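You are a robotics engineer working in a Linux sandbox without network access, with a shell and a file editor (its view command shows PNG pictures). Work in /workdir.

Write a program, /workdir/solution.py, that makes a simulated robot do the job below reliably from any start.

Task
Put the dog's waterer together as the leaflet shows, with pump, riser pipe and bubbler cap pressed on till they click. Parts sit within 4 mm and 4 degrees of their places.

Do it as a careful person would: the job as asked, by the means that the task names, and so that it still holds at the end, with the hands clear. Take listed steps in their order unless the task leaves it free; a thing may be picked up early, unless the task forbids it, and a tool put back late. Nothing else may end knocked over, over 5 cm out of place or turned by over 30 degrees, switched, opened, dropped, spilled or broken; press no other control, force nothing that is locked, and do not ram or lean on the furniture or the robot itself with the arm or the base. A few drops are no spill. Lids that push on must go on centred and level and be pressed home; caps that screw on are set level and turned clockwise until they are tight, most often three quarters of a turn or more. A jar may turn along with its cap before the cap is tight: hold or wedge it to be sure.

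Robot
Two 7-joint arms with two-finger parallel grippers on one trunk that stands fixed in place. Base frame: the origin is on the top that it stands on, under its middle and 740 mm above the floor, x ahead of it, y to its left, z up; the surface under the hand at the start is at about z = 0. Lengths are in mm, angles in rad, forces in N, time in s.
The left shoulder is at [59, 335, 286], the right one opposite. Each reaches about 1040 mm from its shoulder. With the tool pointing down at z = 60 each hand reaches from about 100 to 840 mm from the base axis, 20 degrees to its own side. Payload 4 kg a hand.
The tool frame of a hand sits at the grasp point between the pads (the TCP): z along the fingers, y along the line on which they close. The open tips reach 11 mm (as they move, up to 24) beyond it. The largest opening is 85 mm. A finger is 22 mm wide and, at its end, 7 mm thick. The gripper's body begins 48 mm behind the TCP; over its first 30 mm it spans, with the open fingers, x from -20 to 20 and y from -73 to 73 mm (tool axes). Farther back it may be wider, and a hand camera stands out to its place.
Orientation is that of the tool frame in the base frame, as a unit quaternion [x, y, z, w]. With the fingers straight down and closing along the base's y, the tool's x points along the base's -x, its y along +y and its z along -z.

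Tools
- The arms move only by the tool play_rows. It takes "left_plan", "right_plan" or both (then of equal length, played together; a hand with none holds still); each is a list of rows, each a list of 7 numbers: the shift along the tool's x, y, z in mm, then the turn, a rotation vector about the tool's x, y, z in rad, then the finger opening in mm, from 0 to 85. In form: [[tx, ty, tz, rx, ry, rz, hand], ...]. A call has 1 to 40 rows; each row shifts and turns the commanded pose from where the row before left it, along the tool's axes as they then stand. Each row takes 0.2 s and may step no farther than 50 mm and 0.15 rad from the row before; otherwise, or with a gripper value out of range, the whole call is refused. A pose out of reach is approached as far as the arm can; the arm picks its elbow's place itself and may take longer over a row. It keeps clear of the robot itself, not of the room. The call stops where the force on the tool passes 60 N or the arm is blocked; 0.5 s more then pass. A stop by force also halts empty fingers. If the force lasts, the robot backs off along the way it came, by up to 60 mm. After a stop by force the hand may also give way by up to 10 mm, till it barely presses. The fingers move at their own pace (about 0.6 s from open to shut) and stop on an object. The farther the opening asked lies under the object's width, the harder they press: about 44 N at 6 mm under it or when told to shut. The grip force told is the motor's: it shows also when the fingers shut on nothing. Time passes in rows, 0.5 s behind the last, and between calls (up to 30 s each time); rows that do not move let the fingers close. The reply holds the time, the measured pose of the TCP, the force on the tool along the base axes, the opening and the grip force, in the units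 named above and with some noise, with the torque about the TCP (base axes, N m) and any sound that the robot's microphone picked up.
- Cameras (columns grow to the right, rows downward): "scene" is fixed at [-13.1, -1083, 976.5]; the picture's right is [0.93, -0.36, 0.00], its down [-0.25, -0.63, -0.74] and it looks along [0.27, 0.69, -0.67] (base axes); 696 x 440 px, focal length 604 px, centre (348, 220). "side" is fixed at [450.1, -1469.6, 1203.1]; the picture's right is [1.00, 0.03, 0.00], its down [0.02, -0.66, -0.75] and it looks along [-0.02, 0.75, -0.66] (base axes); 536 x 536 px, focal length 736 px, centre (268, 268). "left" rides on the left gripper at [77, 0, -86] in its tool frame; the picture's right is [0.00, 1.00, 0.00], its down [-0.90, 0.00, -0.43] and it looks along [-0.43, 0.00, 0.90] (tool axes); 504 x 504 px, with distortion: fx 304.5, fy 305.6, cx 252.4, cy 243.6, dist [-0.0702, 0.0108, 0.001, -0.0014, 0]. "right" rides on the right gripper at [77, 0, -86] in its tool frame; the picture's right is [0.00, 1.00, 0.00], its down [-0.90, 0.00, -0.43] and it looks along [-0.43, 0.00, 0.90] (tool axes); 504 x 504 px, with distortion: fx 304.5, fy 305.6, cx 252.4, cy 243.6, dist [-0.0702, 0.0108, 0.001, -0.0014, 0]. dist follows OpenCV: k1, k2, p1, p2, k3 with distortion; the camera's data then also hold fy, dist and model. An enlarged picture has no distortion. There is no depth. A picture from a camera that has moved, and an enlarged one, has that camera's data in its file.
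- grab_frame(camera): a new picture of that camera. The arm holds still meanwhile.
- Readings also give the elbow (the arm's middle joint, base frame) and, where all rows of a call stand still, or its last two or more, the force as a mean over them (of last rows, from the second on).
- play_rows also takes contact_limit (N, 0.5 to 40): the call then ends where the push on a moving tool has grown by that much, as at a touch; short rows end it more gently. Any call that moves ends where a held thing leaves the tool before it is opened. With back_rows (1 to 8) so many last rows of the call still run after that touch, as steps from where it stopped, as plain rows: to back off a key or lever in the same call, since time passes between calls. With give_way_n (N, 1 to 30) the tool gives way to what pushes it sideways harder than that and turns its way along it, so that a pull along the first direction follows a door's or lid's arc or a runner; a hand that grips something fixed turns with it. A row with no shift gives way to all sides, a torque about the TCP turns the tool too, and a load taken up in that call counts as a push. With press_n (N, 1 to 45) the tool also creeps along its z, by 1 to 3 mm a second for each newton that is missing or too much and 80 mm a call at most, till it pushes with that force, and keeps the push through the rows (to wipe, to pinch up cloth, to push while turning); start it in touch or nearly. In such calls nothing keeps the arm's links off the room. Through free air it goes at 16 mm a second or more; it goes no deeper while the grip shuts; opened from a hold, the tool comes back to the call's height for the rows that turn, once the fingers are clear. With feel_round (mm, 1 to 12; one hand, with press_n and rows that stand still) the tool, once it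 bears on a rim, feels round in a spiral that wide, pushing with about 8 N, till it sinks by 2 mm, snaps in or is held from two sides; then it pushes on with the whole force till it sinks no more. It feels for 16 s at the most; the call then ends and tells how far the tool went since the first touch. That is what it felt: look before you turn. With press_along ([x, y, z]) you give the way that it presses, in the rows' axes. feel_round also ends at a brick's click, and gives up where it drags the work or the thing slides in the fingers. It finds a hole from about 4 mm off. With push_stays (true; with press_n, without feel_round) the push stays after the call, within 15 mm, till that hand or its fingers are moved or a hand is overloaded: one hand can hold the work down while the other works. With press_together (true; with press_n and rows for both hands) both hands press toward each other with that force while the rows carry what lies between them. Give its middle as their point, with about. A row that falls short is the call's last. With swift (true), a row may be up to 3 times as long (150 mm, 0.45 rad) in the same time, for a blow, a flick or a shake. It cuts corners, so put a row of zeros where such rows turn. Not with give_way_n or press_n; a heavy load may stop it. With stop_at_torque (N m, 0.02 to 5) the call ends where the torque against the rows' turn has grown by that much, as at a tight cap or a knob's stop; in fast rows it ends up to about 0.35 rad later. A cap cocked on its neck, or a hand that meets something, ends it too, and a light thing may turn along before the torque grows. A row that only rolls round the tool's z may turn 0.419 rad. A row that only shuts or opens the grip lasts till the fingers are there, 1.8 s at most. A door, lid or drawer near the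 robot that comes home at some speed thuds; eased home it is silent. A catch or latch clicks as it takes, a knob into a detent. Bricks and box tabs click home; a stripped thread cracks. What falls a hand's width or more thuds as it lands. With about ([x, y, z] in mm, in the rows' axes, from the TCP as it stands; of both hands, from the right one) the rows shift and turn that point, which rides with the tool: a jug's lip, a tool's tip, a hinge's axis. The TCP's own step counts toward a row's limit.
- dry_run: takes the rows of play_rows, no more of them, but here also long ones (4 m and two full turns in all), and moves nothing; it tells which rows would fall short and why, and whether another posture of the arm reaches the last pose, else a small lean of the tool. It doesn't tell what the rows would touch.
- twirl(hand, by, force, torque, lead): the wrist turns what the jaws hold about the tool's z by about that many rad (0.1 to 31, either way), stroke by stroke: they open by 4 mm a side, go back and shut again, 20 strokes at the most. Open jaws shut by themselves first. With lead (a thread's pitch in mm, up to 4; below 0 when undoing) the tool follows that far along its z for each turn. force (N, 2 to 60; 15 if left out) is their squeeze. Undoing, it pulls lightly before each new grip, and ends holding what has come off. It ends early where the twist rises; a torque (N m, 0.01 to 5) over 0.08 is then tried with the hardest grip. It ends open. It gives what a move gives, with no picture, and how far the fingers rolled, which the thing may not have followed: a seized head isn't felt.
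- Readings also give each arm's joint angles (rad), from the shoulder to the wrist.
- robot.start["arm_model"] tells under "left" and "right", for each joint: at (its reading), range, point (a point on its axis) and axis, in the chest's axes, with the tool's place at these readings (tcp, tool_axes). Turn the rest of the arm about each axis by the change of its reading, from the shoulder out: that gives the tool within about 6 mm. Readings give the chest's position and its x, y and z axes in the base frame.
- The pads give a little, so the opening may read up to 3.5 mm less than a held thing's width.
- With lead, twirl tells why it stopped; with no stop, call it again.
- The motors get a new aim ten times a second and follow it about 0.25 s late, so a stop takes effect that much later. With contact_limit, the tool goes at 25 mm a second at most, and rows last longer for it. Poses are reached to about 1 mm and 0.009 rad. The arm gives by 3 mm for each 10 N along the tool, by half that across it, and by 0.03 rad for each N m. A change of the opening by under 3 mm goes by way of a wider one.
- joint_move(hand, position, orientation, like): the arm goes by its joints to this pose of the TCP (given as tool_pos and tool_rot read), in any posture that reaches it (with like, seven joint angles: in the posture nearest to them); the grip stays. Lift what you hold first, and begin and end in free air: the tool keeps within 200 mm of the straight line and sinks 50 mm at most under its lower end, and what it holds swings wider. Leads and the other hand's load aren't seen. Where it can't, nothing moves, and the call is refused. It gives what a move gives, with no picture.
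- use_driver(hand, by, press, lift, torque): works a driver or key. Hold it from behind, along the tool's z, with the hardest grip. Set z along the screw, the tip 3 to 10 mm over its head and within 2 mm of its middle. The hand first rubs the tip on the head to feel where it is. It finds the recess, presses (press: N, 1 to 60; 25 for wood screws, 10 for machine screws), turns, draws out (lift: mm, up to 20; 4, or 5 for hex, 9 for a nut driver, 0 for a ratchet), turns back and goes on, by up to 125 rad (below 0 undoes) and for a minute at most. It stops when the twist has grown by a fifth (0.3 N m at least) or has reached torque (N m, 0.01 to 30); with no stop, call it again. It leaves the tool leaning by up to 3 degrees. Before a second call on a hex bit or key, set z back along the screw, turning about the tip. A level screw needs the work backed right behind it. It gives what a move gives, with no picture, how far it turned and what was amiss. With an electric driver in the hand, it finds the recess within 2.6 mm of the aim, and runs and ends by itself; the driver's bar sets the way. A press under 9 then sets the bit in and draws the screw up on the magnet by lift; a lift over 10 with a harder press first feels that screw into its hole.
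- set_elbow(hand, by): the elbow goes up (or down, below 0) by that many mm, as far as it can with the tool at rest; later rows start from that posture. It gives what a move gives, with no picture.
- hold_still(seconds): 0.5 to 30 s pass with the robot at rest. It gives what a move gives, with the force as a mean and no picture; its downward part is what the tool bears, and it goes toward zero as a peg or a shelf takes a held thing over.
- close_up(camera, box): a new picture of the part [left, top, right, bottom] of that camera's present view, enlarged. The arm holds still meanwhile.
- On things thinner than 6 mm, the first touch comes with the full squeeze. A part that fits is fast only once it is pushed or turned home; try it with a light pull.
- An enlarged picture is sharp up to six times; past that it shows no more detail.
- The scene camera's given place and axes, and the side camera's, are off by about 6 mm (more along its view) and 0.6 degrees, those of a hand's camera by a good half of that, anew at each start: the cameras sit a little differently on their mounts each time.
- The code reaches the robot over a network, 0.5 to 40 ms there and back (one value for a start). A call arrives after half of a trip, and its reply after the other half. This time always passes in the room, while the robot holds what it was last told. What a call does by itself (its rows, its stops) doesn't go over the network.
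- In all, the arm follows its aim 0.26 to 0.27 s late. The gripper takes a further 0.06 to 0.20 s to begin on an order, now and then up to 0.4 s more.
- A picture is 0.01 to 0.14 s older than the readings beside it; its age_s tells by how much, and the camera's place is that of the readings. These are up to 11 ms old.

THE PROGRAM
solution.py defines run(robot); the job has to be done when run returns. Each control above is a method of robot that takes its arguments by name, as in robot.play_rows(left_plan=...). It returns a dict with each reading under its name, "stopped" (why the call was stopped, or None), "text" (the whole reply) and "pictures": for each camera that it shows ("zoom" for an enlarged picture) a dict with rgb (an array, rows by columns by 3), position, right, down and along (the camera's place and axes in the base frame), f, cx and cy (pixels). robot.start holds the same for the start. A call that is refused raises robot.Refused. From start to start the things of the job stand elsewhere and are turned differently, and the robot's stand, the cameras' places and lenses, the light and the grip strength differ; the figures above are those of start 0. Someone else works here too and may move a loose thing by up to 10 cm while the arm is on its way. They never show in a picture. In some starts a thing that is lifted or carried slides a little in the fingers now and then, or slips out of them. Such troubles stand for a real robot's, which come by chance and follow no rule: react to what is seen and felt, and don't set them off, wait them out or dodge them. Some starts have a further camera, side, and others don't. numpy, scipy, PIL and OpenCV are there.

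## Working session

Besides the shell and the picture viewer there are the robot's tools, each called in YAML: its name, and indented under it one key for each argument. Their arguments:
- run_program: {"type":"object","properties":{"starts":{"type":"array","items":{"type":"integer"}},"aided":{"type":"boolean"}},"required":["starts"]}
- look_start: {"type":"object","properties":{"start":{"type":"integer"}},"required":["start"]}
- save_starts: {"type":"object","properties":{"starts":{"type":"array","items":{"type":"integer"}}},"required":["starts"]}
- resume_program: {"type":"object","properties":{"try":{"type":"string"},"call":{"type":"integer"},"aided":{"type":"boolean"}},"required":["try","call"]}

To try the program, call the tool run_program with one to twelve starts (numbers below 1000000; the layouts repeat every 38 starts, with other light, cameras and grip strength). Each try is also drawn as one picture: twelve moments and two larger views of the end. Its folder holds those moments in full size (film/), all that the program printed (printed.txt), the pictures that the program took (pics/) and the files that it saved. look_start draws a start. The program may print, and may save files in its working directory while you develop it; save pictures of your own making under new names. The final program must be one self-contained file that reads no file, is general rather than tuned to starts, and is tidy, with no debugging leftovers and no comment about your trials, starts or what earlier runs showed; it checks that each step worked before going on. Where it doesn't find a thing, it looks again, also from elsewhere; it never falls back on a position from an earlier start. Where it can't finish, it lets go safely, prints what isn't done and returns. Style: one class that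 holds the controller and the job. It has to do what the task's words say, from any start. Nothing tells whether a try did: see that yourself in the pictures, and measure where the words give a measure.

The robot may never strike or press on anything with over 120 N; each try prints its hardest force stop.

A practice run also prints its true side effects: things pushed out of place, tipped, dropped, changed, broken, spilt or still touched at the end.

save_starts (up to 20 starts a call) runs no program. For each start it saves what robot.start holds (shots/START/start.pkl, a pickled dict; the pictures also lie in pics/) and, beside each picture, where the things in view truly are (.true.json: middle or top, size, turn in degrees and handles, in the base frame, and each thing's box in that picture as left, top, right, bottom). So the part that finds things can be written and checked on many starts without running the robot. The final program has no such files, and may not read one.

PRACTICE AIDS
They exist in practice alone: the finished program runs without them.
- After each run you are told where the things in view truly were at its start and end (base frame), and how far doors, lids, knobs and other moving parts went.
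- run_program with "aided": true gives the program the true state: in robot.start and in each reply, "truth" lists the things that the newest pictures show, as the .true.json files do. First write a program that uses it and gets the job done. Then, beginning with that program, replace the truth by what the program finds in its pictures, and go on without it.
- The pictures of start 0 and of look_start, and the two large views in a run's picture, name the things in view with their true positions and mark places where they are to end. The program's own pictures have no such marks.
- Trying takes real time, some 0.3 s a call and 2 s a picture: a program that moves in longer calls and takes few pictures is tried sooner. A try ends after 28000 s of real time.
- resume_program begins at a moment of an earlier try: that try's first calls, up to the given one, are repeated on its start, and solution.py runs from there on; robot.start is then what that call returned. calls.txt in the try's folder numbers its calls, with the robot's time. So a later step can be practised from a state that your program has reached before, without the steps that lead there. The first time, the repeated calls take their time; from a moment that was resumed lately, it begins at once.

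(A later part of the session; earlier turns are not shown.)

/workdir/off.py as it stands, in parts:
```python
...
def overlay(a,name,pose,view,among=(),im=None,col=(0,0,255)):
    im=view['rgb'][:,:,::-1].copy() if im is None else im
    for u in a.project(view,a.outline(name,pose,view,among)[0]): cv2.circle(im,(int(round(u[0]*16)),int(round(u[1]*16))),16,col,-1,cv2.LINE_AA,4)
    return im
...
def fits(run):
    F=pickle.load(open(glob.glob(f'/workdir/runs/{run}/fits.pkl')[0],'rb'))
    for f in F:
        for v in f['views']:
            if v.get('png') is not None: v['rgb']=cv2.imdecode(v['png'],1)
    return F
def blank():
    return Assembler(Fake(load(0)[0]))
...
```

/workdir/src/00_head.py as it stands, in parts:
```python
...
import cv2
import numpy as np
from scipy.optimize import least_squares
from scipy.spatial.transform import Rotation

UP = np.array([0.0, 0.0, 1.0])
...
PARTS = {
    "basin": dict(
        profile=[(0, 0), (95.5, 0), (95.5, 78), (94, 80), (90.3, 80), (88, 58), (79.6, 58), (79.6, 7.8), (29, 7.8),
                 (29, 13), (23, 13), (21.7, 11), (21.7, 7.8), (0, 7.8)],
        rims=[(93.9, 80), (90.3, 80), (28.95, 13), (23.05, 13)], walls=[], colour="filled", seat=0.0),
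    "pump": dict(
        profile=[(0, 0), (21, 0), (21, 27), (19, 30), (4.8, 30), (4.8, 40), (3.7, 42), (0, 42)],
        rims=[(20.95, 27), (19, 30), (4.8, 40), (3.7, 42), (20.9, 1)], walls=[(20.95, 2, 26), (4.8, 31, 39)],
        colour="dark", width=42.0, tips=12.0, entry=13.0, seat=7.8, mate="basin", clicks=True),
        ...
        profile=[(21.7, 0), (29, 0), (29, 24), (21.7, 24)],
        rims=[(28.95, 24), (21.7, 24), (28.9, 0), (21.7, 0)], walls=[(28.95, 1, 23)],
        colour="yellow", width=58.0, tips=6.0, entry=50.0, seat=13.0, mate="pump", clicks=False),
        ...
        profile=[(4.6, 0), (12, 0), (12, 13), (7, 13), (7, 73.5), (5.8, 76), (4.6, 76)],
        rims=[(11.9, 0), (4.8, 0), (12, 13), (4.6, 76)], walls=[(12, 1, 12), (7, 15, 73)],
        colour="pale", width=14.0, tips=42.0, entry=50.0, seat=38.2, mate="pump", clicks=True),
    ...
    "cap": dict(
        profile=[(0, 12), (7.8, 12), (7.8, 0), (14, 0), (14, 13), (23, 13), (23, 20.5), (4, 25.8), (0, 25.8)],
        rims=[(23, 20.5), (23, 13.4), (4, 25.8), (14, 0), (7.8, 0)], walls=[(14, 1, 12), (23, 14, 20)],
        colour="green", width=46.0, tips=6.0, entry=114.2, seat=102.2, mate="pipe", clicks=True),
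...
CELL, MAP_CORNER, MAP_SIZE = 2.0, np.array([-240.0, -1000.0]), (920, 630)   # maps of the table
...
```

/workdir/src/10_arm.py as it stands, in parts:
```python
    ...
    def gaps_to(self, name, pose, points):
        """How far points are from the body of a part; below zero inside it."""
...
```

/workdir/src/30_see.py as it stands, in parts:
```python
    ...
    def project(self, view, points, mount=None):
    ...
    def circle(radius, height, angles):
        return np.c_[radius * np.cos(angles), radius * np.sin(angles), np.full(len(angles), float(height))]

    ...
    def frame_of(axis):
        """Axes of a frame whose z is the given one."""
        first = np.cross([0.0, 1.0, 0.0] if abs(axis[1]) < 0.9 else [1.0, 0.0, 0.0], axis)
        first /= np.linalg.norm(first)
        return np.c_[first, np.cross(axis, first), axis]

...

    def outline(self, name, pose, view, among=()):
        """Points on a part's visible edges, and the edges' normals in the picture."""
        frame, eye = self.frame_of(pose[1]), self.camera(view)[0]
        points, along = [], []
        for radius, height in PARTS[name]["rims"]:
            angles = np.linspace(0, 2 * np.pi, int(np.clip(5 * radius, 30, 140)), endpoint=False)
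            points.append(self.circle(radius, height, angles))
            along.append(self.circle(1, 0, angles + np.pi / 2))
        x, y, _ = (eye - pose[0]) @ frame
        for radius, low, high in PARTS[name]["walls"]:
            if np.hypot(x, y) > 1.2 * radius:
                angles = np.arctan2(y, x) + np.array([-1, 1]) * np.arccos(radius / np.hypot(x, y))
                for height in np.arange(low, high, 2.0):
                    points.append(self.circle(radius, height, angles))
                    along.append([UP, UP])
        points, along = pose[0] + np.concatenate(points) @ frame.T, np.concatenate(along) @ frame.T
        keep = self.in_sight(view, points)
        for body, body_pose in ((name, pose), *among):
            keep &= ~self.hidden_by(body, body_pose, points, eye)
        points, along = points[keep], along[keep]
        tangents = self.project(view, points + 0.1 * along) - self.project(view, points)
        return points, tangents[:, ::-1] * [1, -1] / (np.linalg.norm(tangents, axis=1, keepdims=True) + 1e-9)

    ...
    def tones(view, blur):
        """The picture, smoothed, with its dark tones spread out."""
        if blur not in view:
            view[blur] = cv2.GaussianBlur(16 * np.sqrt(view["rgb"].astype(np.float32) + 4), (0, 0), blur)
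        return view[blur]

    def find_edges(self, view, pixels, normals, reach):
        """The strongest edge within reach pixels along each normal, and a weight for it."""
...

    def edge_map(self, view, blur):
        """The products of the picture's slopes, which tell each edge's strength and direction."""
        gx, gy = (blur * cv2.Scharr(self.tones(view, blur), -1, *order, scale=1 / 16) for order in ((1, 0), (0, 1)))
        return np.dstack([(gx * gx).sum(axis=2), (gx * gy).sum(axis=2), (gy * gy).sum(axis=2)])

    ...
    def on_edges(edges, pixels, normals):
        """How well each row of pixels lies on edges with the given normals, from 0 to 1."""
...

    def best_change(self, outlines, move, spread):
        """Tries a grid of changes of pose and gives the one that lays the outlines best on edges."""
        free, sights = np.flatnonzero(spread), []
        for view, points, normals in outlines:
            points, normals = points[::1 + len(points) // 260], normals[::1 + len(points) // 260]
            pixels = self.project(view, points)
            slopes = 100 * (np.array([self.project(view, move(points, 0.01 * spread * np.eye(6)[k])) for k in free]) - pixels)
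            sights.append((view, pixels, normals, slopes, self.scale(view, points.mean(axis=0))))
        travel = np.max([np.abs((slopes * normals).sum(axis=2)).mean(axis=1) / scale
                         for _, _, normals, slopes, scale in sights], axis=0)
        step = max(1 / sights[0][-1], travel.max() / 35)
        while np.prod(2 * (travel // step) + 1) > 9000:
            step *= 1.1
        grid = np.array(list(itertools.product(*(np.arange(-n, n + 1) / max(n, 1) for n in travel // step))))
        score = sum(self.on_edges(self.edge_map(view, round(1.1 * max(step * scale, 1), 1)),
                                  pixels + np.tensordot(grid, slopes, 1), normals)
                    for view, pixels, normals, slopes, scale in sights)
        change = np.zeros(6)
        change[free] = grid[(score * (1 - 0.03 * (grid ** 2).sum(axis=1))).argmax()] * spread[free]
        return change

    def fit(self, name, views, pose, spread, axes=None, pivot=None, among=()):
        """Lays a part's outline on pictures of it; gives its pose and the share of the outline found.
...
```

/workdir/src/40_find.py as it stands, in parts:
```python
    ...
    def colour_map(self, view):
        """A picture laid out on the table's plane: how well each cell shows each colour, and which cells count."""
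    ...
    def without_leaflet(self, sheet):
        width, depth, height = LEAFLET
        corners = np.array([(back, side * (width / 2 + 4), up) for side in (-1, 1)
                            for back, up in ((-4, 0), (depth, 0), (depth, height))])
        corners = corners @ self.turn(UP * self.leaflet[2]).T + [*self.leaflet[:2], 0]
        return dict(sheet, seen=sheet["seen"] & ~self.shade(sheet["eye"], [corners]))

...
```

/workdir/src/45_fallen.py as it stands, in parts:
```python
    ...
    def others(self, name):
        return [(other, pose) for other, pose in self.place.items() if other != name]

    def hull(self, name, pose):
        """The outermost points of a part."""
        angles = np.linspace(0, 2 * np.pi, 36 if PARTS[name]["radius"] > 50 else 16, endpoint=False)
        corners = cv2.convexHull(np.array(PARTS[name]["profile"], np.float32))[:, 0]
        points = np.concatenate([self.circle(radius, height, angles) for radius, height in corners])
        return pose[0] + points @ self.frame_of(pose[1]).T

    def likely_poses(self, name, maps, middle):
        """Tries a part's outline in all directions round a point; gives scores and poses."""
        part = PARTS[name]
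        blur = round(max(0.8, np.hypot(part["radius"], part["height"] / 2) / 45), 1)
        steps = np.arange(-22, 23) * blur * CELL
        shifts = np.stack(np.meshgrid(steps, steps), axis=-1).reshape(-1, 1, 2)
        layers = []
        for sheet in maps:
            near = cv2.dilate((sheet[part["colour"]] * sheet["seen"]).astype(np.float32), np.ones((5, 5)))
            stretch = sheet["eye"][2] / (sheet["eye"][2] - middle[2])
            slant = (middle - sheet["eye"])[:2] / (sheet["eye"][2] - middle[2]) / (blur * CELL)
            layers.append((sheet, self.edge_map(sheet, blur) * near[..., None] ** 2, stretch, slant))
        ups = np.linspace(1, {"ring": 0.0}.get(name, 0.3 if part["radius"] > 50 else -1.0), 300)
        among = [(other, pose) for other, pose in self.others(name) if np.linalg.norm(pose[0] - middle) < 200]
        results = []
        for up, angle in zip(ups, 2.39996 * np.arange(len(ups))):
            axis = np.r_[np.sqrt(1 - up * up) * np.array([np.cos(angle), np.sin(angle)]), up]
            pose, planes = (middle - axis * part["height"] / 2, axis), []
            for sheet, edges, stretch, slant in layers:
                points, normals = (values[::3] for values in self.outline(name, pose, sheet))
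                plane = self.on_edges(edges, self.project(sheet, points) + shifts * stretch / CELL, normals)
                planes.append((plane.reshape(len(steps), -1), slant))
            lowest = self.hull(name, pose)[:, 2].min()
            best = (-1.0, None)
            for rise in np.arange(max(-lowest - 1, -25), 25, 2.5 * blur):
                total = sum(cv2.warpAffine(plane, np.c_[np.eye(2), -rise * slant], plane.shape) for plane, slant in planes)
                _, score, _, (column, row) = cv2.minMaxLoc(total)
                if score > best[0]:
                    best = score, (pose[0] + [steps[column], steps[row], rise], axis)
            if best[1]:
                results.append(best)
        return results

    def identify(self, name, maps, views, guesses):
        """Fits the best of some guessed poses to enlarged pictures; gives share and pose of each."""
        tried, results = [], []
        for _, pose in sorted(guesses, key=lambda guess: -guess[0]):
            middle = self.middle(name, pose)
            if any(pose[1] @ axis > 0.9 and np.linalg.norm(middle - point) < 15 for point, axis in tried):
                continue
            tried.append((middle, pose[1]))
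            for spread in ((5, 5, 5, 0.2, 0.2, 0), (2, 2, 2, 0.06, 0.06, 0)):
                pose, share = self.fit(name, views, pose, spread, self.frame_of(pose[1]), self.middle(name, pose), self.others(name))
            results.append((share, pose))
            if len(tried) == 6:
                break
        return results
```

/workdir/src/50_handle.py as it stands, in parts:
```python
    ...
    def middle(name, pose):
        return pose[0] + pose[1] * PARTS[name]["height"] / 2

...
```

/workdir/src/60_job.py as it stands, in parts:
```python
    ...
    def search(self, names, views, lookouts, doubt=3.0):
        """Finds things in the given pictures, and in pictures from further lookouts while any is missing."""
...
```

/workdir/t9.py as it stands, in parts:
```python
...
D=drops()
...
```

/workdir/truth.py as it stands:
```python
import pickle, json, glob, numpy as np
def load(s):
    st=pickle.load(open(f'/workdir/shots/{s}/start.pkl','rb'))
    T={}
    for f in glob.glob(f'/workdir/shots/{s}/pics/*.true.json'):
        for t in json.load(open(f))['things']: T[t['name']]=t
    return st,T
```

```bash
cd /workdir && python3 - <<'E'
def sub(f,a,b):
    s=open(f).read(); assert s.count(a)==1,(f,a,s.count(a)); open(f,'w').write(s.replace(a,b))
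s=open('src/30_see.py').read()
i=s.index('    def edge_map('); j=s.index('    def best_change(')
s=s[:i]+'''    def edge_layers(self, view, blur):
        """For each of 16 directions of an edge's normal, a picture of how plain such an edge is, from 0 to 1."""
        gx, gy = (blur * cv2.Scharr(self.tones(view, blur), -1, *order, scale=1 / 16) for order in ((1, 0), (0, 1)))
        xx, xy, yy = (np.einsum("ijk,ijk->ij", *pair) for pair in ((gx, gx), (gx, gy), (gy, gy)))
        across = np.sqrt(np.abs([(xx + yy) / 2 + (xx - yy) / 2 * cos + xy * sin
                                 for cos, sin, _ in self.circle(1, 0, np.arange(16) * np.pi / 8).astype(np.float32)]))
        strength = np.maximum(across - 1.5 * np.roll(across, 8, axis=0), 0)
        return strength / (strength + 20)

    @staticmethod
    def layer_of(normals):
        return np.round(np.arctan2(normals[:, 1], normals[:, 0]) * 16 / np.pi).astype(int) % 16

'''+s[j:]
open('src/30_see.py','w').write(s)
sub('src/30_see.py','''        score = sum(self.on_edges(self.edge_map(view, round(1.1 * max(step * scale, 1), 1)),
                                  pixels + np.tensordot(grid, slopes, 1), normals)
                    for view, pixels, normals, slopes, scale in sights)
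''','''        score = 0
        for view, pixels, normals, slopes, scale in sights:
            layers = self.edge_layers(view, round(1.1 * max(step * scale, 1), 1))
            columns, rows = ((pixels[:, k] + 0.5 + grid @ slopes[..., k]).astype(int).clip(0, layers.shape[2 - k] - 1)
                             for k in (0, 1))
            score = score + layers[self.layer_of(normals), rows, columns].mean(axis=1)
''')
sub('src/30_see.py','def outline(self, name, pose, view, among=()):','def outline(self, name, pose, view, among=(), stride=1):')
sub('src/30_see.py','''        points, along = pose[0] + np.concatenate(points) @ frame.T, np.concatenate(along) @ frame.T
''','''        points, along = (np.concatenate(values)[::stride] @ frame.T for values in (points, along))
        points += pose[0]
''')
s=open('src/45_fallen.py').read()
i=s.index('    def likely_poses('); j=s.index('    def identify(')
s=s[:i]+'''    def likely_poses(self, name, maps, middle):
        """Tries a part's outline in all directions round a point; gives scores and poses."""
        part, reach = PARTS[name], 22
        step = CELL * max(0.8, np.hypot(part["radius"], part["height"] / 2) / 45)
        patches = []
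        for sheet in maps:
            drop = sheet["eye"][2] - middle[2]
            zoom = CELL * drop / sheet["eye"][2] / step
            centre = 100 + zoom * (sheet["centre"] - self.project(sheet, middle))
            warp = np.c_[zoom * np.eye(2), centre - zoom * sheet["centre"]]
            patch = dict(sheet, rgb=cv2.warpAffine(sheet["rgb"], warp, (200, 200)), focal=zoom * sheet["focal"], centre=centre)
            colour = cv2.warpAffine((sheet[part["colour"]] * sheet["seen"]).astype(np.float32), warp, (200, 200))
            layers = self.edge_layers(patch, 1.0) * cv2.dilate(colour, np.ones((5, 5)))
            windows = sliding_window_view(np.pad(layers, [(0, 0), (reach, reach), (reach, reach)]), (2 * reach + 1,) * 2, (1, 2))
            patches.append((patch, windows, (middle - sheet["eye"])[:2] / drop / step))
        ups = np.linspace(1, {"ring": 0.0}.get(name, 0.3 if part["radius"] > 50 else -1.0), 300)
        results = []
        for up, angle in zip(ups, 2.39996 * np.arange(len(ups))):
            axis = self.circle(np.sqrt(1 - up * up), up, [angle])[0]
            pose, planes = (middle - axis * part["height"] / 2, axis), []
            for patch, windows, slant in patches:
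                points, normals = self.outline(name, pose, patch, stride=3)
                columns, rows = np.round(self.project(patch, points)).astype(int).T
                planes.append((windows[self.layer_of(normals), rows, columns].sum(axis=0) / (len(points) + 5), slant))
            best = (-1.0, None)
            for rise in np.arange(max(-1 - self.hull(name, pose)[:, 2].min(), -25), 25, 1.5 * step):
                total = sum(cv2.warpAffine(plane, np.c_[np.eye(2), -rise * slant], plane.shape) for plane, slant in planes)
                _, score, _, (column, row) = cv2.minMaxLoc(total)
                if score > best[0]:
                    best = score, (pose[0] + [step * (column - reach), step * (row - reach), rise], axis)
            if best[1]:
                results.append(best)
        return results

'''+s[j:]
open('src/45_fallen.py','w').write(s)
sub('src/00_head.py','import numpy as np\n','import numpy as np\nfrom numpy.lib.stride_tricks import sliding_window_view\n')
sub('src/45_fallen.py','''            for spread in ((5, 5, 5, 0.2, 0.2, 0), (2, 2, 2, 0.06, 0.06, 0)):
                pose, share = self.fit(name, views, pose, spread, self.frame_of(pose[1]), self.middle(name, pose), self.others(name))
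''','''            for spread in ((5, 5, 5, 0.2, 0.2, 0), (2, 2, 2, 0.06, 0.06, 0)):
                pose, share = self.fit(name, views, pose, spread, self.frame_of(pose[1]), self.middle(name, pose), self.others(name))
                if share < 0.4:
                    break
''')
E
export OMP_NUM_THREADS=1 OPENBLAS_NUM_THREADS=1; time timeout 570 python3 t9.py
```

```text
0 pump ok e[-0.  -0.1 -0.4] tilt 9/9 k2 [0.45, 0.38, 0.85, 0.4, 0.57, 0.37] t 5 14
1 ring ok e[-0.7 -0.3  0.1] tilt 1/0 k0 [0.84, 0.31, 0.28, 0.83, 0.24, 0.28] t 5 12
2 ring ok e[-0.4 -0.   0.4] tilt 35/35 k4 [0.82, 0.18, 0.21, 0.21, 0.82, 0.18] t 6 13
3 pipe ok e[-0.3 -0.   0.2] tilt 94/94 k0 [0.94, 0.23, 0.29, 0.94, 0.36, 0.28] t 5 11
4 tray ok e[-0.2 -0.7  1.1] tilt 0/0 k0 [0.94, 0.35, 0.32, 0.28, 0.32, 0.34] t 5 11
5 filter ok e[-0.2  0.1  0.4] tilt 32/32 k0 [0.96, 0.24, 0.23, 0.27, 0.3, 0.18] t 5 11
6 dish ok e[ 0.5 -0.4 -0.3] tilt 22/22 k0 [0.94, 0.32, 0.33, 0.35, 0.73, 0.3] t 5 13
7 cap ok e[ 0.3  0.3 -1.1] tilt 180/180 k1 [0.8, 0.8, 0.36, 0.43, 0.35, 0.42] t 5 12
8 pump ok e[0.  0.3 0. ] tilt 0/0 k0 [0.85, 0.28, 0.4, 0.38, 0.43, 0.39] t 5 13
9 ring ok e[-0.2 -0.4  0. ] tilt 6/6 k0 [0.73, 0.32, 0.38, 0.3, 0.73, 0.73] t 5 13
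10 pipe ok e[-0.  -0.3 -0.2] tilt 0/0 k0 [0.92, 0.36, 0.33, 0.28, 0.31, 0.36] t 5 10
11 tray ok e[0.3 0.2 0.3] tilt 20/20 k0 [0.92, 0.4, 0.35, 0.47, 0.35, 0.36] t 5 13
12 pump ok e[-0.2 -0.3  0.2] tilt 90/90 k1 [0.29, 0.59, 0.26, 0.31, 0.29, 0.33] t 6 12
13 ring ok e[ 0.6 -0.5 -0.4] tilt 0/0 k0 [0.85, 0.85, 0.29, 0.25, 0.85, 0.25] t 5 13
14 ring ok e[ 0.7 -0.6 -0.1] tilt 0/0 k0 [0.73, 0.29, 0.31, 0.29, 0.31, 0.31] t 5 11
15 pipe ok e[-0.2 -0.7  0.3] tilt 94/94 k0 [0.86, 0.36, 0.31, 0.32, 0.34, 0.27] t 6 11
16 tray ok e[-0.2 -0.7  0.8] tilt 0/0 k0 [0.95, 0.33, 0.33, 0.32, 0.27, 0.29] t 5 12
17 filter ok e[ 0.1  0.9 -0.1] tilt 0/0 k0 [1.0, 1.0, 0.35, 0.2, 0.2, 0.25] t 5 14
18 filter ok e[ 0.3 -0.   0.2] tilt 0/0 k0 [1.0, 1.0, 0.32, 0.24, 0.22, 0.3] t 5 13
19 dish ok e[-0.1 -0.2  0.6] tilt 22/22 k0 [0.8, 0.34, 0.26, 0.3, 0.31, 0.3] t 6 14
20 cap ok e[ 0.   0.4 -0.1] tilt 179/180 k0 [0.72, 0.45, 0.42, 0.45, 0.36, 0.36] t 5 11
21 pump ok e[-0.2  1.4  0.3] tilt 0/0 k2 [0.38, 0.39, 0.8, 0.29, 0.35, 0.35] t 5 12
22 pump ok e[-0.6  1.3  0.5] tilt 8/7 k2 [0.38, 0.34, 0.78, 0.4, 0.47, 0.78] t 5 14
23 ring ok e[-0.1  1.3 -0.1] tilt 39/39 k0 [0.84, 0.21, 0.28, 0.21, 0.17, 0.21] t 5 12
24 pipe BAD e[-1.4  2.1  1.7] tilt 89/95 k2 [0.37, 0.39, 0.5, 0.47, 0.3, 0.24] t 6 14
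25 tray ok e[-0.3  0.9  1. ] tilt 0/0 k0 [0.9, 0.29, 0.31, 0.31, 0.34, 0.26] t 6 13
26 pipe ok e[-0.1 -0.1  0.1] tilt 0/0 k0 [0.88, 0.27, 0.27, 0.26, 0.37, 0.23] t 6 12
27 tray ok e[ 0.3 -0.1  0.8] tilt 0/0 k0 [0.88, 0.42, 0.28, 0.39, 0.25, 0.32] t 5 13
28 pump ok e[ 0.4 -0.1 -0.2] tilt 91/90 k1 [0.29, 0.62, 0.29, 0.26, 0.31, 0.34] t 6 12
29 ring ok e[ 0.1 -0.2  0.3] tilt 7/6 k4 [0.84, 0.46, 0.44, 0.84, 0.84, 0.84] t 5 16
30 pipe ok e[ 0.4 -1.   0.8] tilt 97/94 k2 [0.51, 0.33, 0.57, 0.31, 0.33, 0.28] t 6 14
31 tray ok e[0.3 0.  0.9] tilt 0/0 k0 [0.94, 0.39, 0.35, 0.35, 0.36, 0.32] t 6 12
32 pipe ok e[-0.3  0.   0.1] tilt 0/0 k0 [0.91, 0.24, 0.29, 0.33, 0.29, 0.3] t 6 13
33 tray ok e[ 0.5 -0.2  0.6] tilt 0/0 k1 [0.34, 0.91, 0.29, 0.27, 0.34, 0.23] t 5 11
34 tray ok e[-0.1  0.1  0.5] tilt 18/18 k1 [0.97, 0.97, 0.32, 0.42, 0.27, 0.33] t 6 14
35 filter BAD e[-40.8 -69.  -21.3] tilt 15/17 k3 [0.31, 0.15, 0.23, 0.32, 0.26, 0.26] t 6 12
36 dish ok e[-0.3  0.5  0.4] tilt 0/0 k0 [0.93, 0.3, 0.37, 0.23, 0.17, 0.25] t 5 11
37 dish ok e[0.1 0.5 0.3] tilt 0/0 k0 [0.91, 0.28, 0.3, 0.29, 0.24, 0.19] t 5 11
38 cap ok e[-0.   0.7 -0.1] tilt 0/0 k0 [0.95, 0.95, 0.58, 0.95, 0.51, 0.38] t 5 11
39 cap ok e[0.4 0.6 0.3] tilt 0/0 k1 [0.88, 0.88, 0.88, 0.39, 0.43, 0.49] t 5 12
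40 pump ok e[ 0.1  0.2 -0.1] tilt 0/0 k0 [0.71, 0.45, 0.37, 0.33, 0.36, 0.32] t 5 11
41 ring ok e[ 0.3 -0.3  0.2] tilt 1/0 k0 [0.85, 0.85, 0.31, 0.3, 0.23, 0.23] t 5 11
42 ring ok e[ 0.7 -0.2 -0.6] tilt 7/8 k3 [0.82, 0.82, 0.82, 0.83, 0.28, 0.27] t 5 14
43 pipe ok e[-0.1 -0.3 -0. ] tilt 87/87 k0 [0.86, 0.39, 0.35, 0.33, 0.37, 0.36] t 6 11
44 tray ok e[ 0.4 -0.4  1.4] tilt 13/13 k2 [0.51, 0.39, 0.77, 0.34, 0.3, 0.27] t 5 11
45 filter ok e[ 0.1 -0.6 -0.3] tilt 8/8 k0 [0.9, 0.29, 0.29, 0.25, 0.2, 0.3] t 6 12
46 ring ok e[ 0.1  0.4 -0.5] tilt 15/15 k0 [0.7, 0.69, 0.29, 0.23, 0.26, 0.3] t 5 11
47 pipe BAD e[ 0.1 -0.3  7.3] tilt 0/0 k0 [0.55, 0.26, 0.24, 0.29, 0.18, 0.22] t 6 11
48 tray ok e[-0.3 -0.5  0.9] tilt 2/2 k0 [0.97, 0.39, 0.28, 0.4, 0.38, 0.32] t 5 11
real	5m7.572s
user	8m56.347s
sys	0m48.980s
```

```bash
cd /workdir && cat > t10.py <<'E'
from t9 import *
def one2(i):
    cv2.setNumThreads(1)
    d=D[i]; a=blank(); a.mount=d['mount']; a.done=d['done']; a.leaflet=d['leaflet']; n=d['name']; T=d['truth']
    a.place={k:p for k,p in d['place'].items() if k==n or k in a.done or T[k]['tilt']<3}
    V=d['views']; maps=[a.without_leaflet(a.colour_map(V[k])) for k in (1,3)]
    c=np.array(T[n]['centre']); rng=np.random.default_rng(i)
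    mid=np.r_[c[:2]+rng.uniform(-15,15,2),28 if c[2]<60 else 85]
    r=a.identify(n,maps,[V[2],V[4]],a.likely_poses(n,maps,mid)); q,p=max(r,key=lambda x:x[0]); out=[]
    for v in (V[2],V[4]):
        pts,nr=a.outline(n,p,v,a.others(n)); px=a.project(v,pts); f,w=a.find_edges(v,px,nr,2.5); good=(np.linalg.norm(f-px,axis=1)<max(.9,.3*a.scale(v,c)))&(w>.15)
        u=a.project(v,c.astype(float)).astype(int).clip(126,378); im=cv2.resize(v['rgb'][u[1]-126:u[1]+126,u[0]-126:u[0]+126,::-1],(504,504),interpolation=cv2.INTER_CUBIC); im=(255*(im/255.)**.7).astype(np.uint8)
        for x,g in zip((px-u+126.5)*2-.5,good): cv2.circle(im,(int(x[0]*16),int(x[1]*16)),14,(0,255,0) if g else (0,0,255),-1,cv2.LINE_AA,4)
        out.append(im)
    return out
if __name__=='__main__':
    with Pool() as P: R=P.map(one2,list(map(int,sys.argv[1:])),1)
    sheet([r[k] for k in (0,1) for r in R],len(R),420)
E
export OMP_NUM_THREADS=1 OPENBLAS_NUM_THREADS=1; python3 t10.py 12 28 30 20
```

```text
(no output)
```

View /workdir/v/a.png

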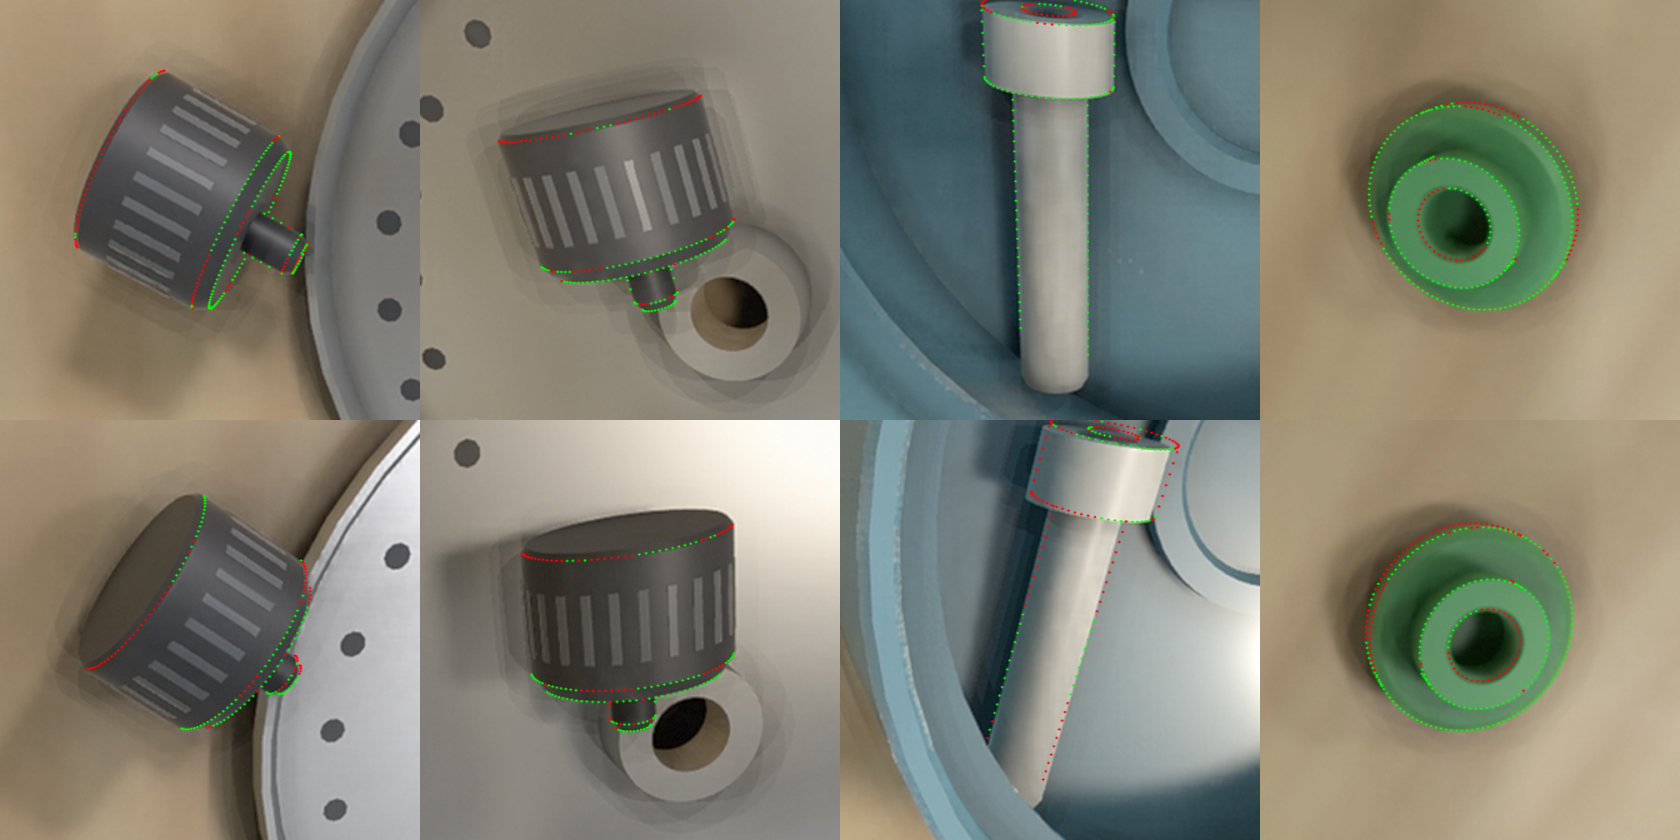

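```bash
cd /workdir && python3 - <<'E'
def sub(f,a,b):
    s=open(f).read(); assert s.count(a)==1,(f,a,s.count(a)); open(f,'w').write(s.replace(a,b))
H='src/00_head.py'
sub(H,'(3.7, 42), (20.9, 1)], walls=[(20.95, 2, 26), (4.8, 31, 39)]','(3.7, 42), (20.8, 0.2)], walls=[(21, 2, 26), (4.8, 31, 39)]')
sub(H,'walls=[(28.95, 1, 23)]','walls=[(29, 1, 23)]')
sub(H,'(12, 13), (4.6, 76)], walls','(12, 13), (4.6, 76), (6.1, 76)], walls')
sub(H,'(0, 12), (7.8, 12), (7.8, 0)','(0, 12), (7.2, 12), (7.2, 0)')
sub(H,'(14, 0), (7.8, 0)], walls','(14, 0), (7.2, 0)], walls')
sub('src/45_fallen.py','''            for spread in ((5, 5, 5, 0.2, 0.2, 0), (2, 2, 2, 0.06, 0.06, 0)):
                pose, share = self.fit(name, views, pose, spread, self.frame_of(pose[1]), self.middle(name, pose), self.others(name))
                if share < 0.4:
                    break
            results.append((share, pose))
            if len(tried) == 6:
                break
''','''            for spread in ((5, 5, 5, 0.2, 0.2, 0), (3, 3, 3, 0.1, 0.1, 0), (1.5, 1.5, 1.5, 0.04, 0.04, 0)):
                pose, share = self.fit(name, views, pose, spread, self.frame_of(pose[1]), self.middle(name, pose), self.others(name))
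                gap = self.support_gap(name, pose)
                if abs(gap) > 3:
                    pose, share = (pose[0] - gap * UP, pose[1]), share - 0.02 * abs(gap)
                if share < 0.33 or share > 0.75:
                    break
            results.append((share, pose))
            if len(tried) == 8 or share > 0.8:
                break
''')
sub('src/45_fallen.py','''    def likely_poses(''','''    def support_gap(self, name, pose):
        """How far a part in this pose would be from touching anything; below zero, how far it would be sunk."""
        hull = self.hull(name, pose)
        gaps = [hull[:, 2]]
        for other, other_pose in self.others(name):
            gaps += [self.gaps_to(other, other_pose, hull), self.gaps_to(name, pose, self.hull(other, other_pose))]
        return np.concatenate(gaps).min()

    def likely_poses(''')
E
export OMP_NUM_THREADS=1 OPENBLAS_NUM_THREADS=1; time timeout 570 python3 t9.py 0 2 3 7 8 9 10 12 14 15 20 21 22 24 26 28 30 32 38 40 43 44 46 47
```

```text
0 pump ok e[-0.  -0.  -0.4] tilt 9/9 k2 [0.79, 0.51, 0.8, 0.45, 0.31, 0.45, np.float64(0.22), 0.3] t 6 17
2 ring ok e[-0.4  0.   0.4] tilt 35/35 k0 [0.84] t 6 7
3 pipe ok e[-0.3 -0.   0.2] tilt 94/94 k0 [0.93] t 6 7
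7 cap ok e[ 0.3  0.3 -1.3] tilt 180/180 k3 [0.79, 0.79, np.float64(0.26), 0.79, np.float64(0.21), np.float64(0.25), 0.33, np.float64(0.24)] t 5 12
8 pump ok e[ 0.1  0.3 -0. ] tilt 0/0 k0 [0.84] t 5 6
9 ring ok e[-0.2 -0.4  0. ] tilt 6/6 k0 [0.74, np.float64(0.23), np.float64(0.3), np.float64(0.22), 0.73, np.float64(0.25), np.float64(0.27), np.float64(0.18)] t 5 14
10 pipe ok e[-0.  -0.3 -0. ] tilt 0/0 k0 [0.92] t 6 6
12 pump ok e[-0.2 -0.2 -0.3] tilt 90/90 k1 [0.29, 0.62, 0.25, 0.31, 0.28, 0.28, np.float64(0.25), 0.24] t 5 12
14 ring ok e[ 0.7 -0.6 -0.1] tilt 0/0 k0 [0.72, np.float64(0.23), np.float64(0.15), 0.28, np.float64(0.24), 0.32, np.float64(0.22), 0.22] t 5 12
15 pipe ok e[-0.2 -0.7  0.3] tilt 94/94 k0 [0.87] t 6 6
20 cap ok e[ 0.   0.4 -0.3] tilt 180/180 k0 [0.7, 0.41, np.float64(0.26), 0.7, np.float64(0.27), np.float64(0.23), 0.3, np.float64(0.31)] t 5 14
21 pump ok e[-0.1  1.5  0.3] tilt 0/0 k0 [0.73, 0.72, 0.26, np.float64(0.32), np.float64(0.13), 0.31, np.float64(0.25), np.float64(0.24)] t 5 14
22 pump ok e[-0.5  1.2  0.5] tilt 7/7 k4 [0.76, 0.52, 0.75, 0.5, 0.76, 0.28, 0.5, np.float64(0.26)] t 6 20
24 pipe BAD e[-0.   3.4 14.8] tilt 88/95 k3 [np.float64(0.21), np.float64(0.29), np.float64(0.2), np.float64(0.37), np.float64(0.2), np.float64(0.18), 0.32, np.float64(0.05)] t 6 15
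26 pipe ok e[-0.1 -0.1  0.2] tilt 0/0 k0 [0.84] t 6 8
28 pump ok e[ 0.4 -0.2  0.4] tilt 90/90 k0 [0.7, np.float64(0.16), 0.31, 0.41, 0.3, np.float64(0.21), np.float64(0.14), np.float64(-0.03)] t 6 20
30 pipe BAD e[  1.5 -12.8  26. ] tilt 46/94 k2 [np.float64(0.28), np.float64(0.29), 0.31, 0.21, np.float64(0.3), 0.31, np.float64(0.17), np.float64(0.23)] t 6 20
32 pipe ok e[-0.3  0.   0.1] tilt 0/0 k0 [0.9] t 8 9
38 cap ok e[ 0.   0.7 -0.1] tilt 0/0 k0 [0.95] t 7 8
40 pump ok e[-0.1  0.3  0.1] tilt 1/0 k0 [0.69, 0.31, np.float64(0.22), np.float64(0.16), np.float64(0.18), np.float64(0.26), np.float64(0.27), 0.26] t 7 17
43 pipe BAD e[ 5.5  2.4 -1.2] tilt 35/87 k5 [np.float64(0.13), np.float64(0.09), np.float64(0.03), np.float64(0.04), np.float64(0.06), np.float64(0.17), np.float64(0.0), np.float64(0.12)] t 7 19
44 tray ok e[ 0.4 -0.4  1.4] tilt 13/13 k1 [0.76, 0.77, 0.77, np.float64(0.19), np.float64(0.15), np.float64(0.11), np.float64(0.2), np.float64(0.15)] t 7 21
46 ring ok e[ 0.1  0.4 -0.5] tilt 14/15 k0 [0.71, 0.22, np.float64(0.22), 0.31, 0.3, 0.25, np.float64(0.19), 0.27] t 7 19
47 pipe ok e[-0.1 -1.4  0.4] tilt 2/0 k0 [np.float64(0.32), np.float64(0.17), np.float64(0.23), np.float64(0.16), np.float64(0.05), 0.19, np.float64(-0.01), 0.3] t 7 16
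real	2m49.784s
user	4m43.474s
sys	0m26.982s
```

```bash
cd /workdir && cat > t11.py <<'E'
# regression of recorded fits with the present code
from off import *
import sys,re
from multiprocessing import Pool
from collections import defaultdict
def one(run):
    cv2.setNumThreads(1); a=blank(); out=[]
    L=[l for l in open(f'runs/{run}/log.txt') if 'fit#' in l]
    for i,(l,f) in enumerate(zip(L,fits(run))):
        q0=float(re.search(r' q ([0-9.]+)',l).group(1)); a.mount=f['mount']
        if q0<0.56: continue
        p,q=a.fit(f['name'],f['views'],f['pose'],f['spread'],*f['k'],**f['kw'])
        out.append((run,i,f['name'],tuple(f['spread']),q0,q,np.linalg.norm(p[0]-f['result'][0]),np.degrees(np.arccos(min(1,p[1]@f['result'][1])))))
    return out
if __name__=='__main__':
    with Pool() as P: R=sum(P.map(one,sys.argv[1:],1),[])
    Q=defaultdict(list)
    for r in R:
        Q[r[2:4]].append(r[4:6])
        if r[6]>.5 or r[7]>.8: print(r[0],r[1],r[2],r[3],np.round(r[4:],2))
    for k in sorted(Q): print(k,np.min(Q[k],axis=0).round(2),np.mean(Q[k],axis=0).round(2))
E
export OMP_NUM_THREADS=1 OPENBLAS_NUM_THREADS=1; time python3 t11.py 018_start{1,2,3,4,5,6,7}
```

```text
018_start2 2 pump (2, 1, 3, 0.02, 0.08, 0) [0.91 0.9  0.96 0.45]
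018_start2 15 pipe (2, 1, 3, 0.02, 0.08, 0) [0.82 0.84 0.78 0.3 ]
018_start3 12 pipe (2, 1, 3, 0.02, 0.08, 0) [0.84 0.85 0.63 0.22]
('basin', (5, 5, 0, 0, 0, 0)) [0.57 0.57] [0.81 0.81]
('cap', (2, 1, 3, 0.02, 0.08, 0)) [0.87 0.87] [0.92 0.91]
('cap', (2, 2, 1, 0.01, 0.01, 0)) [0.95 0.94] [0.97 0.97]
('cap', (3, 3, 0, 0, 0, 0)) [0.99 0.99] [1. 1.]
('cap', (10, 10, 0, 0, 0, 0)) [0.96 0.97] [0.98 0.99]
('dish', (2, 1, 3, 0.02, 0.08, 0)) [0.78 0.8 ] [0.85 0.86]
('dish', (2, 2, 1, 0.01, 0.01, 0)) [0.83 0.83] [0.88 0.88]
('dish', (3, 3, 0, 0, 0, 0)) [0.78 0.78] [0.95 0.95]
('dish', (5, 5, 0, 0, 0, 0)) [0.81 0.81] [0.86 0.86]
('dish', (10, 10, 0, 0, 0, 0)) [0.77 0.77] [0.96 0.96]
('filter', (2, 1, 3, 0.02, 0.08, 0)) [0.88 0.88] [0.96 0.96]
('filter', (2, 2, 1, 0.01, 0.01, 0)) [0.96 0.96] [0.98 0.98]
('filter', (3, 3, 0, 0, 0, 0)) [0.88 0.88] [0.97 0.97]
('filter', (10, 10, 0, 0, 0, 0)) [0.95 0.95] [0.98 0.99]
('pipe', (2, 1, 3, 0.02, 0.08, 0)) [0.82 0.84] [0.88 0.88]
('pipe', (2, 2, 1, 0.01, 0.01, 0)) [0.93 0.92] [0.96 0.95]
('pipe', (3, 3, 0, 0, 0, 0)) [0.92 0.93] [0.96 0.96]
('pipe', (10, 10, 0, 0, 0, 0)) [0.91 0.9 ] [0.94 0.92]
('pump', (2, 1, 3, 0.02, 0.08, 0)) [0.84 0.83] [0.88 0.87]
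('pump', (2, 2, 1, 0.01, 0.01, 0)) [0.88 0.83] [0.95 0.93]
('pump', (3, 3, 0, 0, 0, 0)) [0.85 0.87] [0.93 0.9 ]
('pump', (10, 10, 0, 0, 0, 0)) [0.86 0.82] [0.89 0.87]
('ring', (2, 1, 3, 0.02, 0.08, 0)) [0.9  0.78] [0.93 0.82]
('ring', (2, 2, 1, 0.01, 0.01, 0)) [0.99 0.97] [1.   0.98]
('ring', (3, 3, 0, 0, 0, 0)) [0.96 0.86] [0.98 0.88]
('ring', (10, 10, 0, 0, 0, 0)) [0.98 0.84] [0.99 0.85]
('tray', (2, 1, 3, 0.02, 0.08, 0)) [0.81 0.81] [0.87 0.87]
('tray', (2, 2, 1, 0.01, 0.01, 0)) [0.77 0.77] [0.85 0.85]
('tray', (3, 3, 0, 0, 0, 0)) [0.65 0.65] [0.91 0.91]
('tray', (10, 10, 0, 0, 0, 0)) [0.82 0.82] [0.87 0.86]
real	1m28.314s
user	2m3.019s
sys	0m28.960s
```

```bash
cd /workdir && sed -i 's/(28.9, 0), (21.7, 0)\]/(28.9, 0)]/' src/00_head.py && cat > t12.py <<'E'
from t9 import *
ims=[]
for i in map(int,sys.argv[1:]):
    d=D[i]; a=blank(); a.mount=d['mount']; a.done=d['done']; a.leaflet=d['leaflet']; n=d['name']; T=d['truth']
    a.place={k:p for k,p in d['place'].items() if k==n or k in a.done or T[k]['tilt']<3}
    V=d['views']; maps=[a.without_leaflet(a.colour_map(V[k])) for k in (1,3)]
    c=np.array(T[n]['centre']); rng=np.random.default_rng(i)
    mid=np.r_[c[:2]+rng.uniform(-15,15,2),28 if c[2]<60 else 85]
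    g=sorted(a.likely_poses(n,maps,mid),key=lambda x:-x[0])
    for s,p in g[:4]: print(round(s,2),a.middle(n,p)-c,p[1])
    f=a.fit; P=[]
    def fit(*k):
        p,q=f(*k); P.append((k[2],p)); print('   ',k[3][0],a.middle(n,k[2])-c,'->',a.middle(n,p)-c,p[1],round(q,2),round(a.support_gap(n,p),1)); return p,q
    a.fit=fit; a.identify(n,maps,[V[2],V[4]],g[:2])
    ims+=[overlay(a,n,P[0][1],V[k],a.others(n),overlay(a,n,P[0][0],V[k],a.others(n),col=(0,255,0))) for k in (2,4)]
sheet(ims,4,450)
E
python3 t12.py 30 47
```

```text
0.74 [-2.61 -2.13 11.12] [-0.59  0.81 -0.06]
0.63 [-4.38 -2.13  9.39] [ 0.62 -0.78  0.06]
0.62 [-7.93 -7.44 16.39] [-0.75  0.66  0.03]
0.61 [-0.84  1.42  4.97] [-0.48  0.88  0.08]
    5 [-2.61 -2.13 11.12] -> [-1.58  0.24  4.72] [-0.57  0.82  0.05] 0.51 -8.2
    3 [-1.58  0.24 12.97] -> [-2.42 -0.81 10.16] [-0.57  0.82  0.05] 0.45 -8.2
    5 [-4.38 -2.13  9.39] -> [-2.48 -0.58  9.83] [ 0.56 -0.83 -0.03] 0.52 -8.0
    3 [-2.48 -0.58 17.83] -> [-3.43 -1.65 16.22] [ 0.56 -0.82 -0.07] 0.44 -7.5
0.8 [-1.6  -3.02  6.94] [0. 0. 1.]
0.6 [-1.6  -4.79  5.41] [-0.09  0.08  0.99]
0.58 [-3.37  5.84  5.72] [ 0.01 -0.16  0.99]
0.58 [-5.14 -1.25  4.28] [ 0.  0. -1.]
    5 [-1.6  -3.02  6.94] -> [-0.09 -1.42  5.87] [-0.01 -0.04  1.  ] 0.43 5.5
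```

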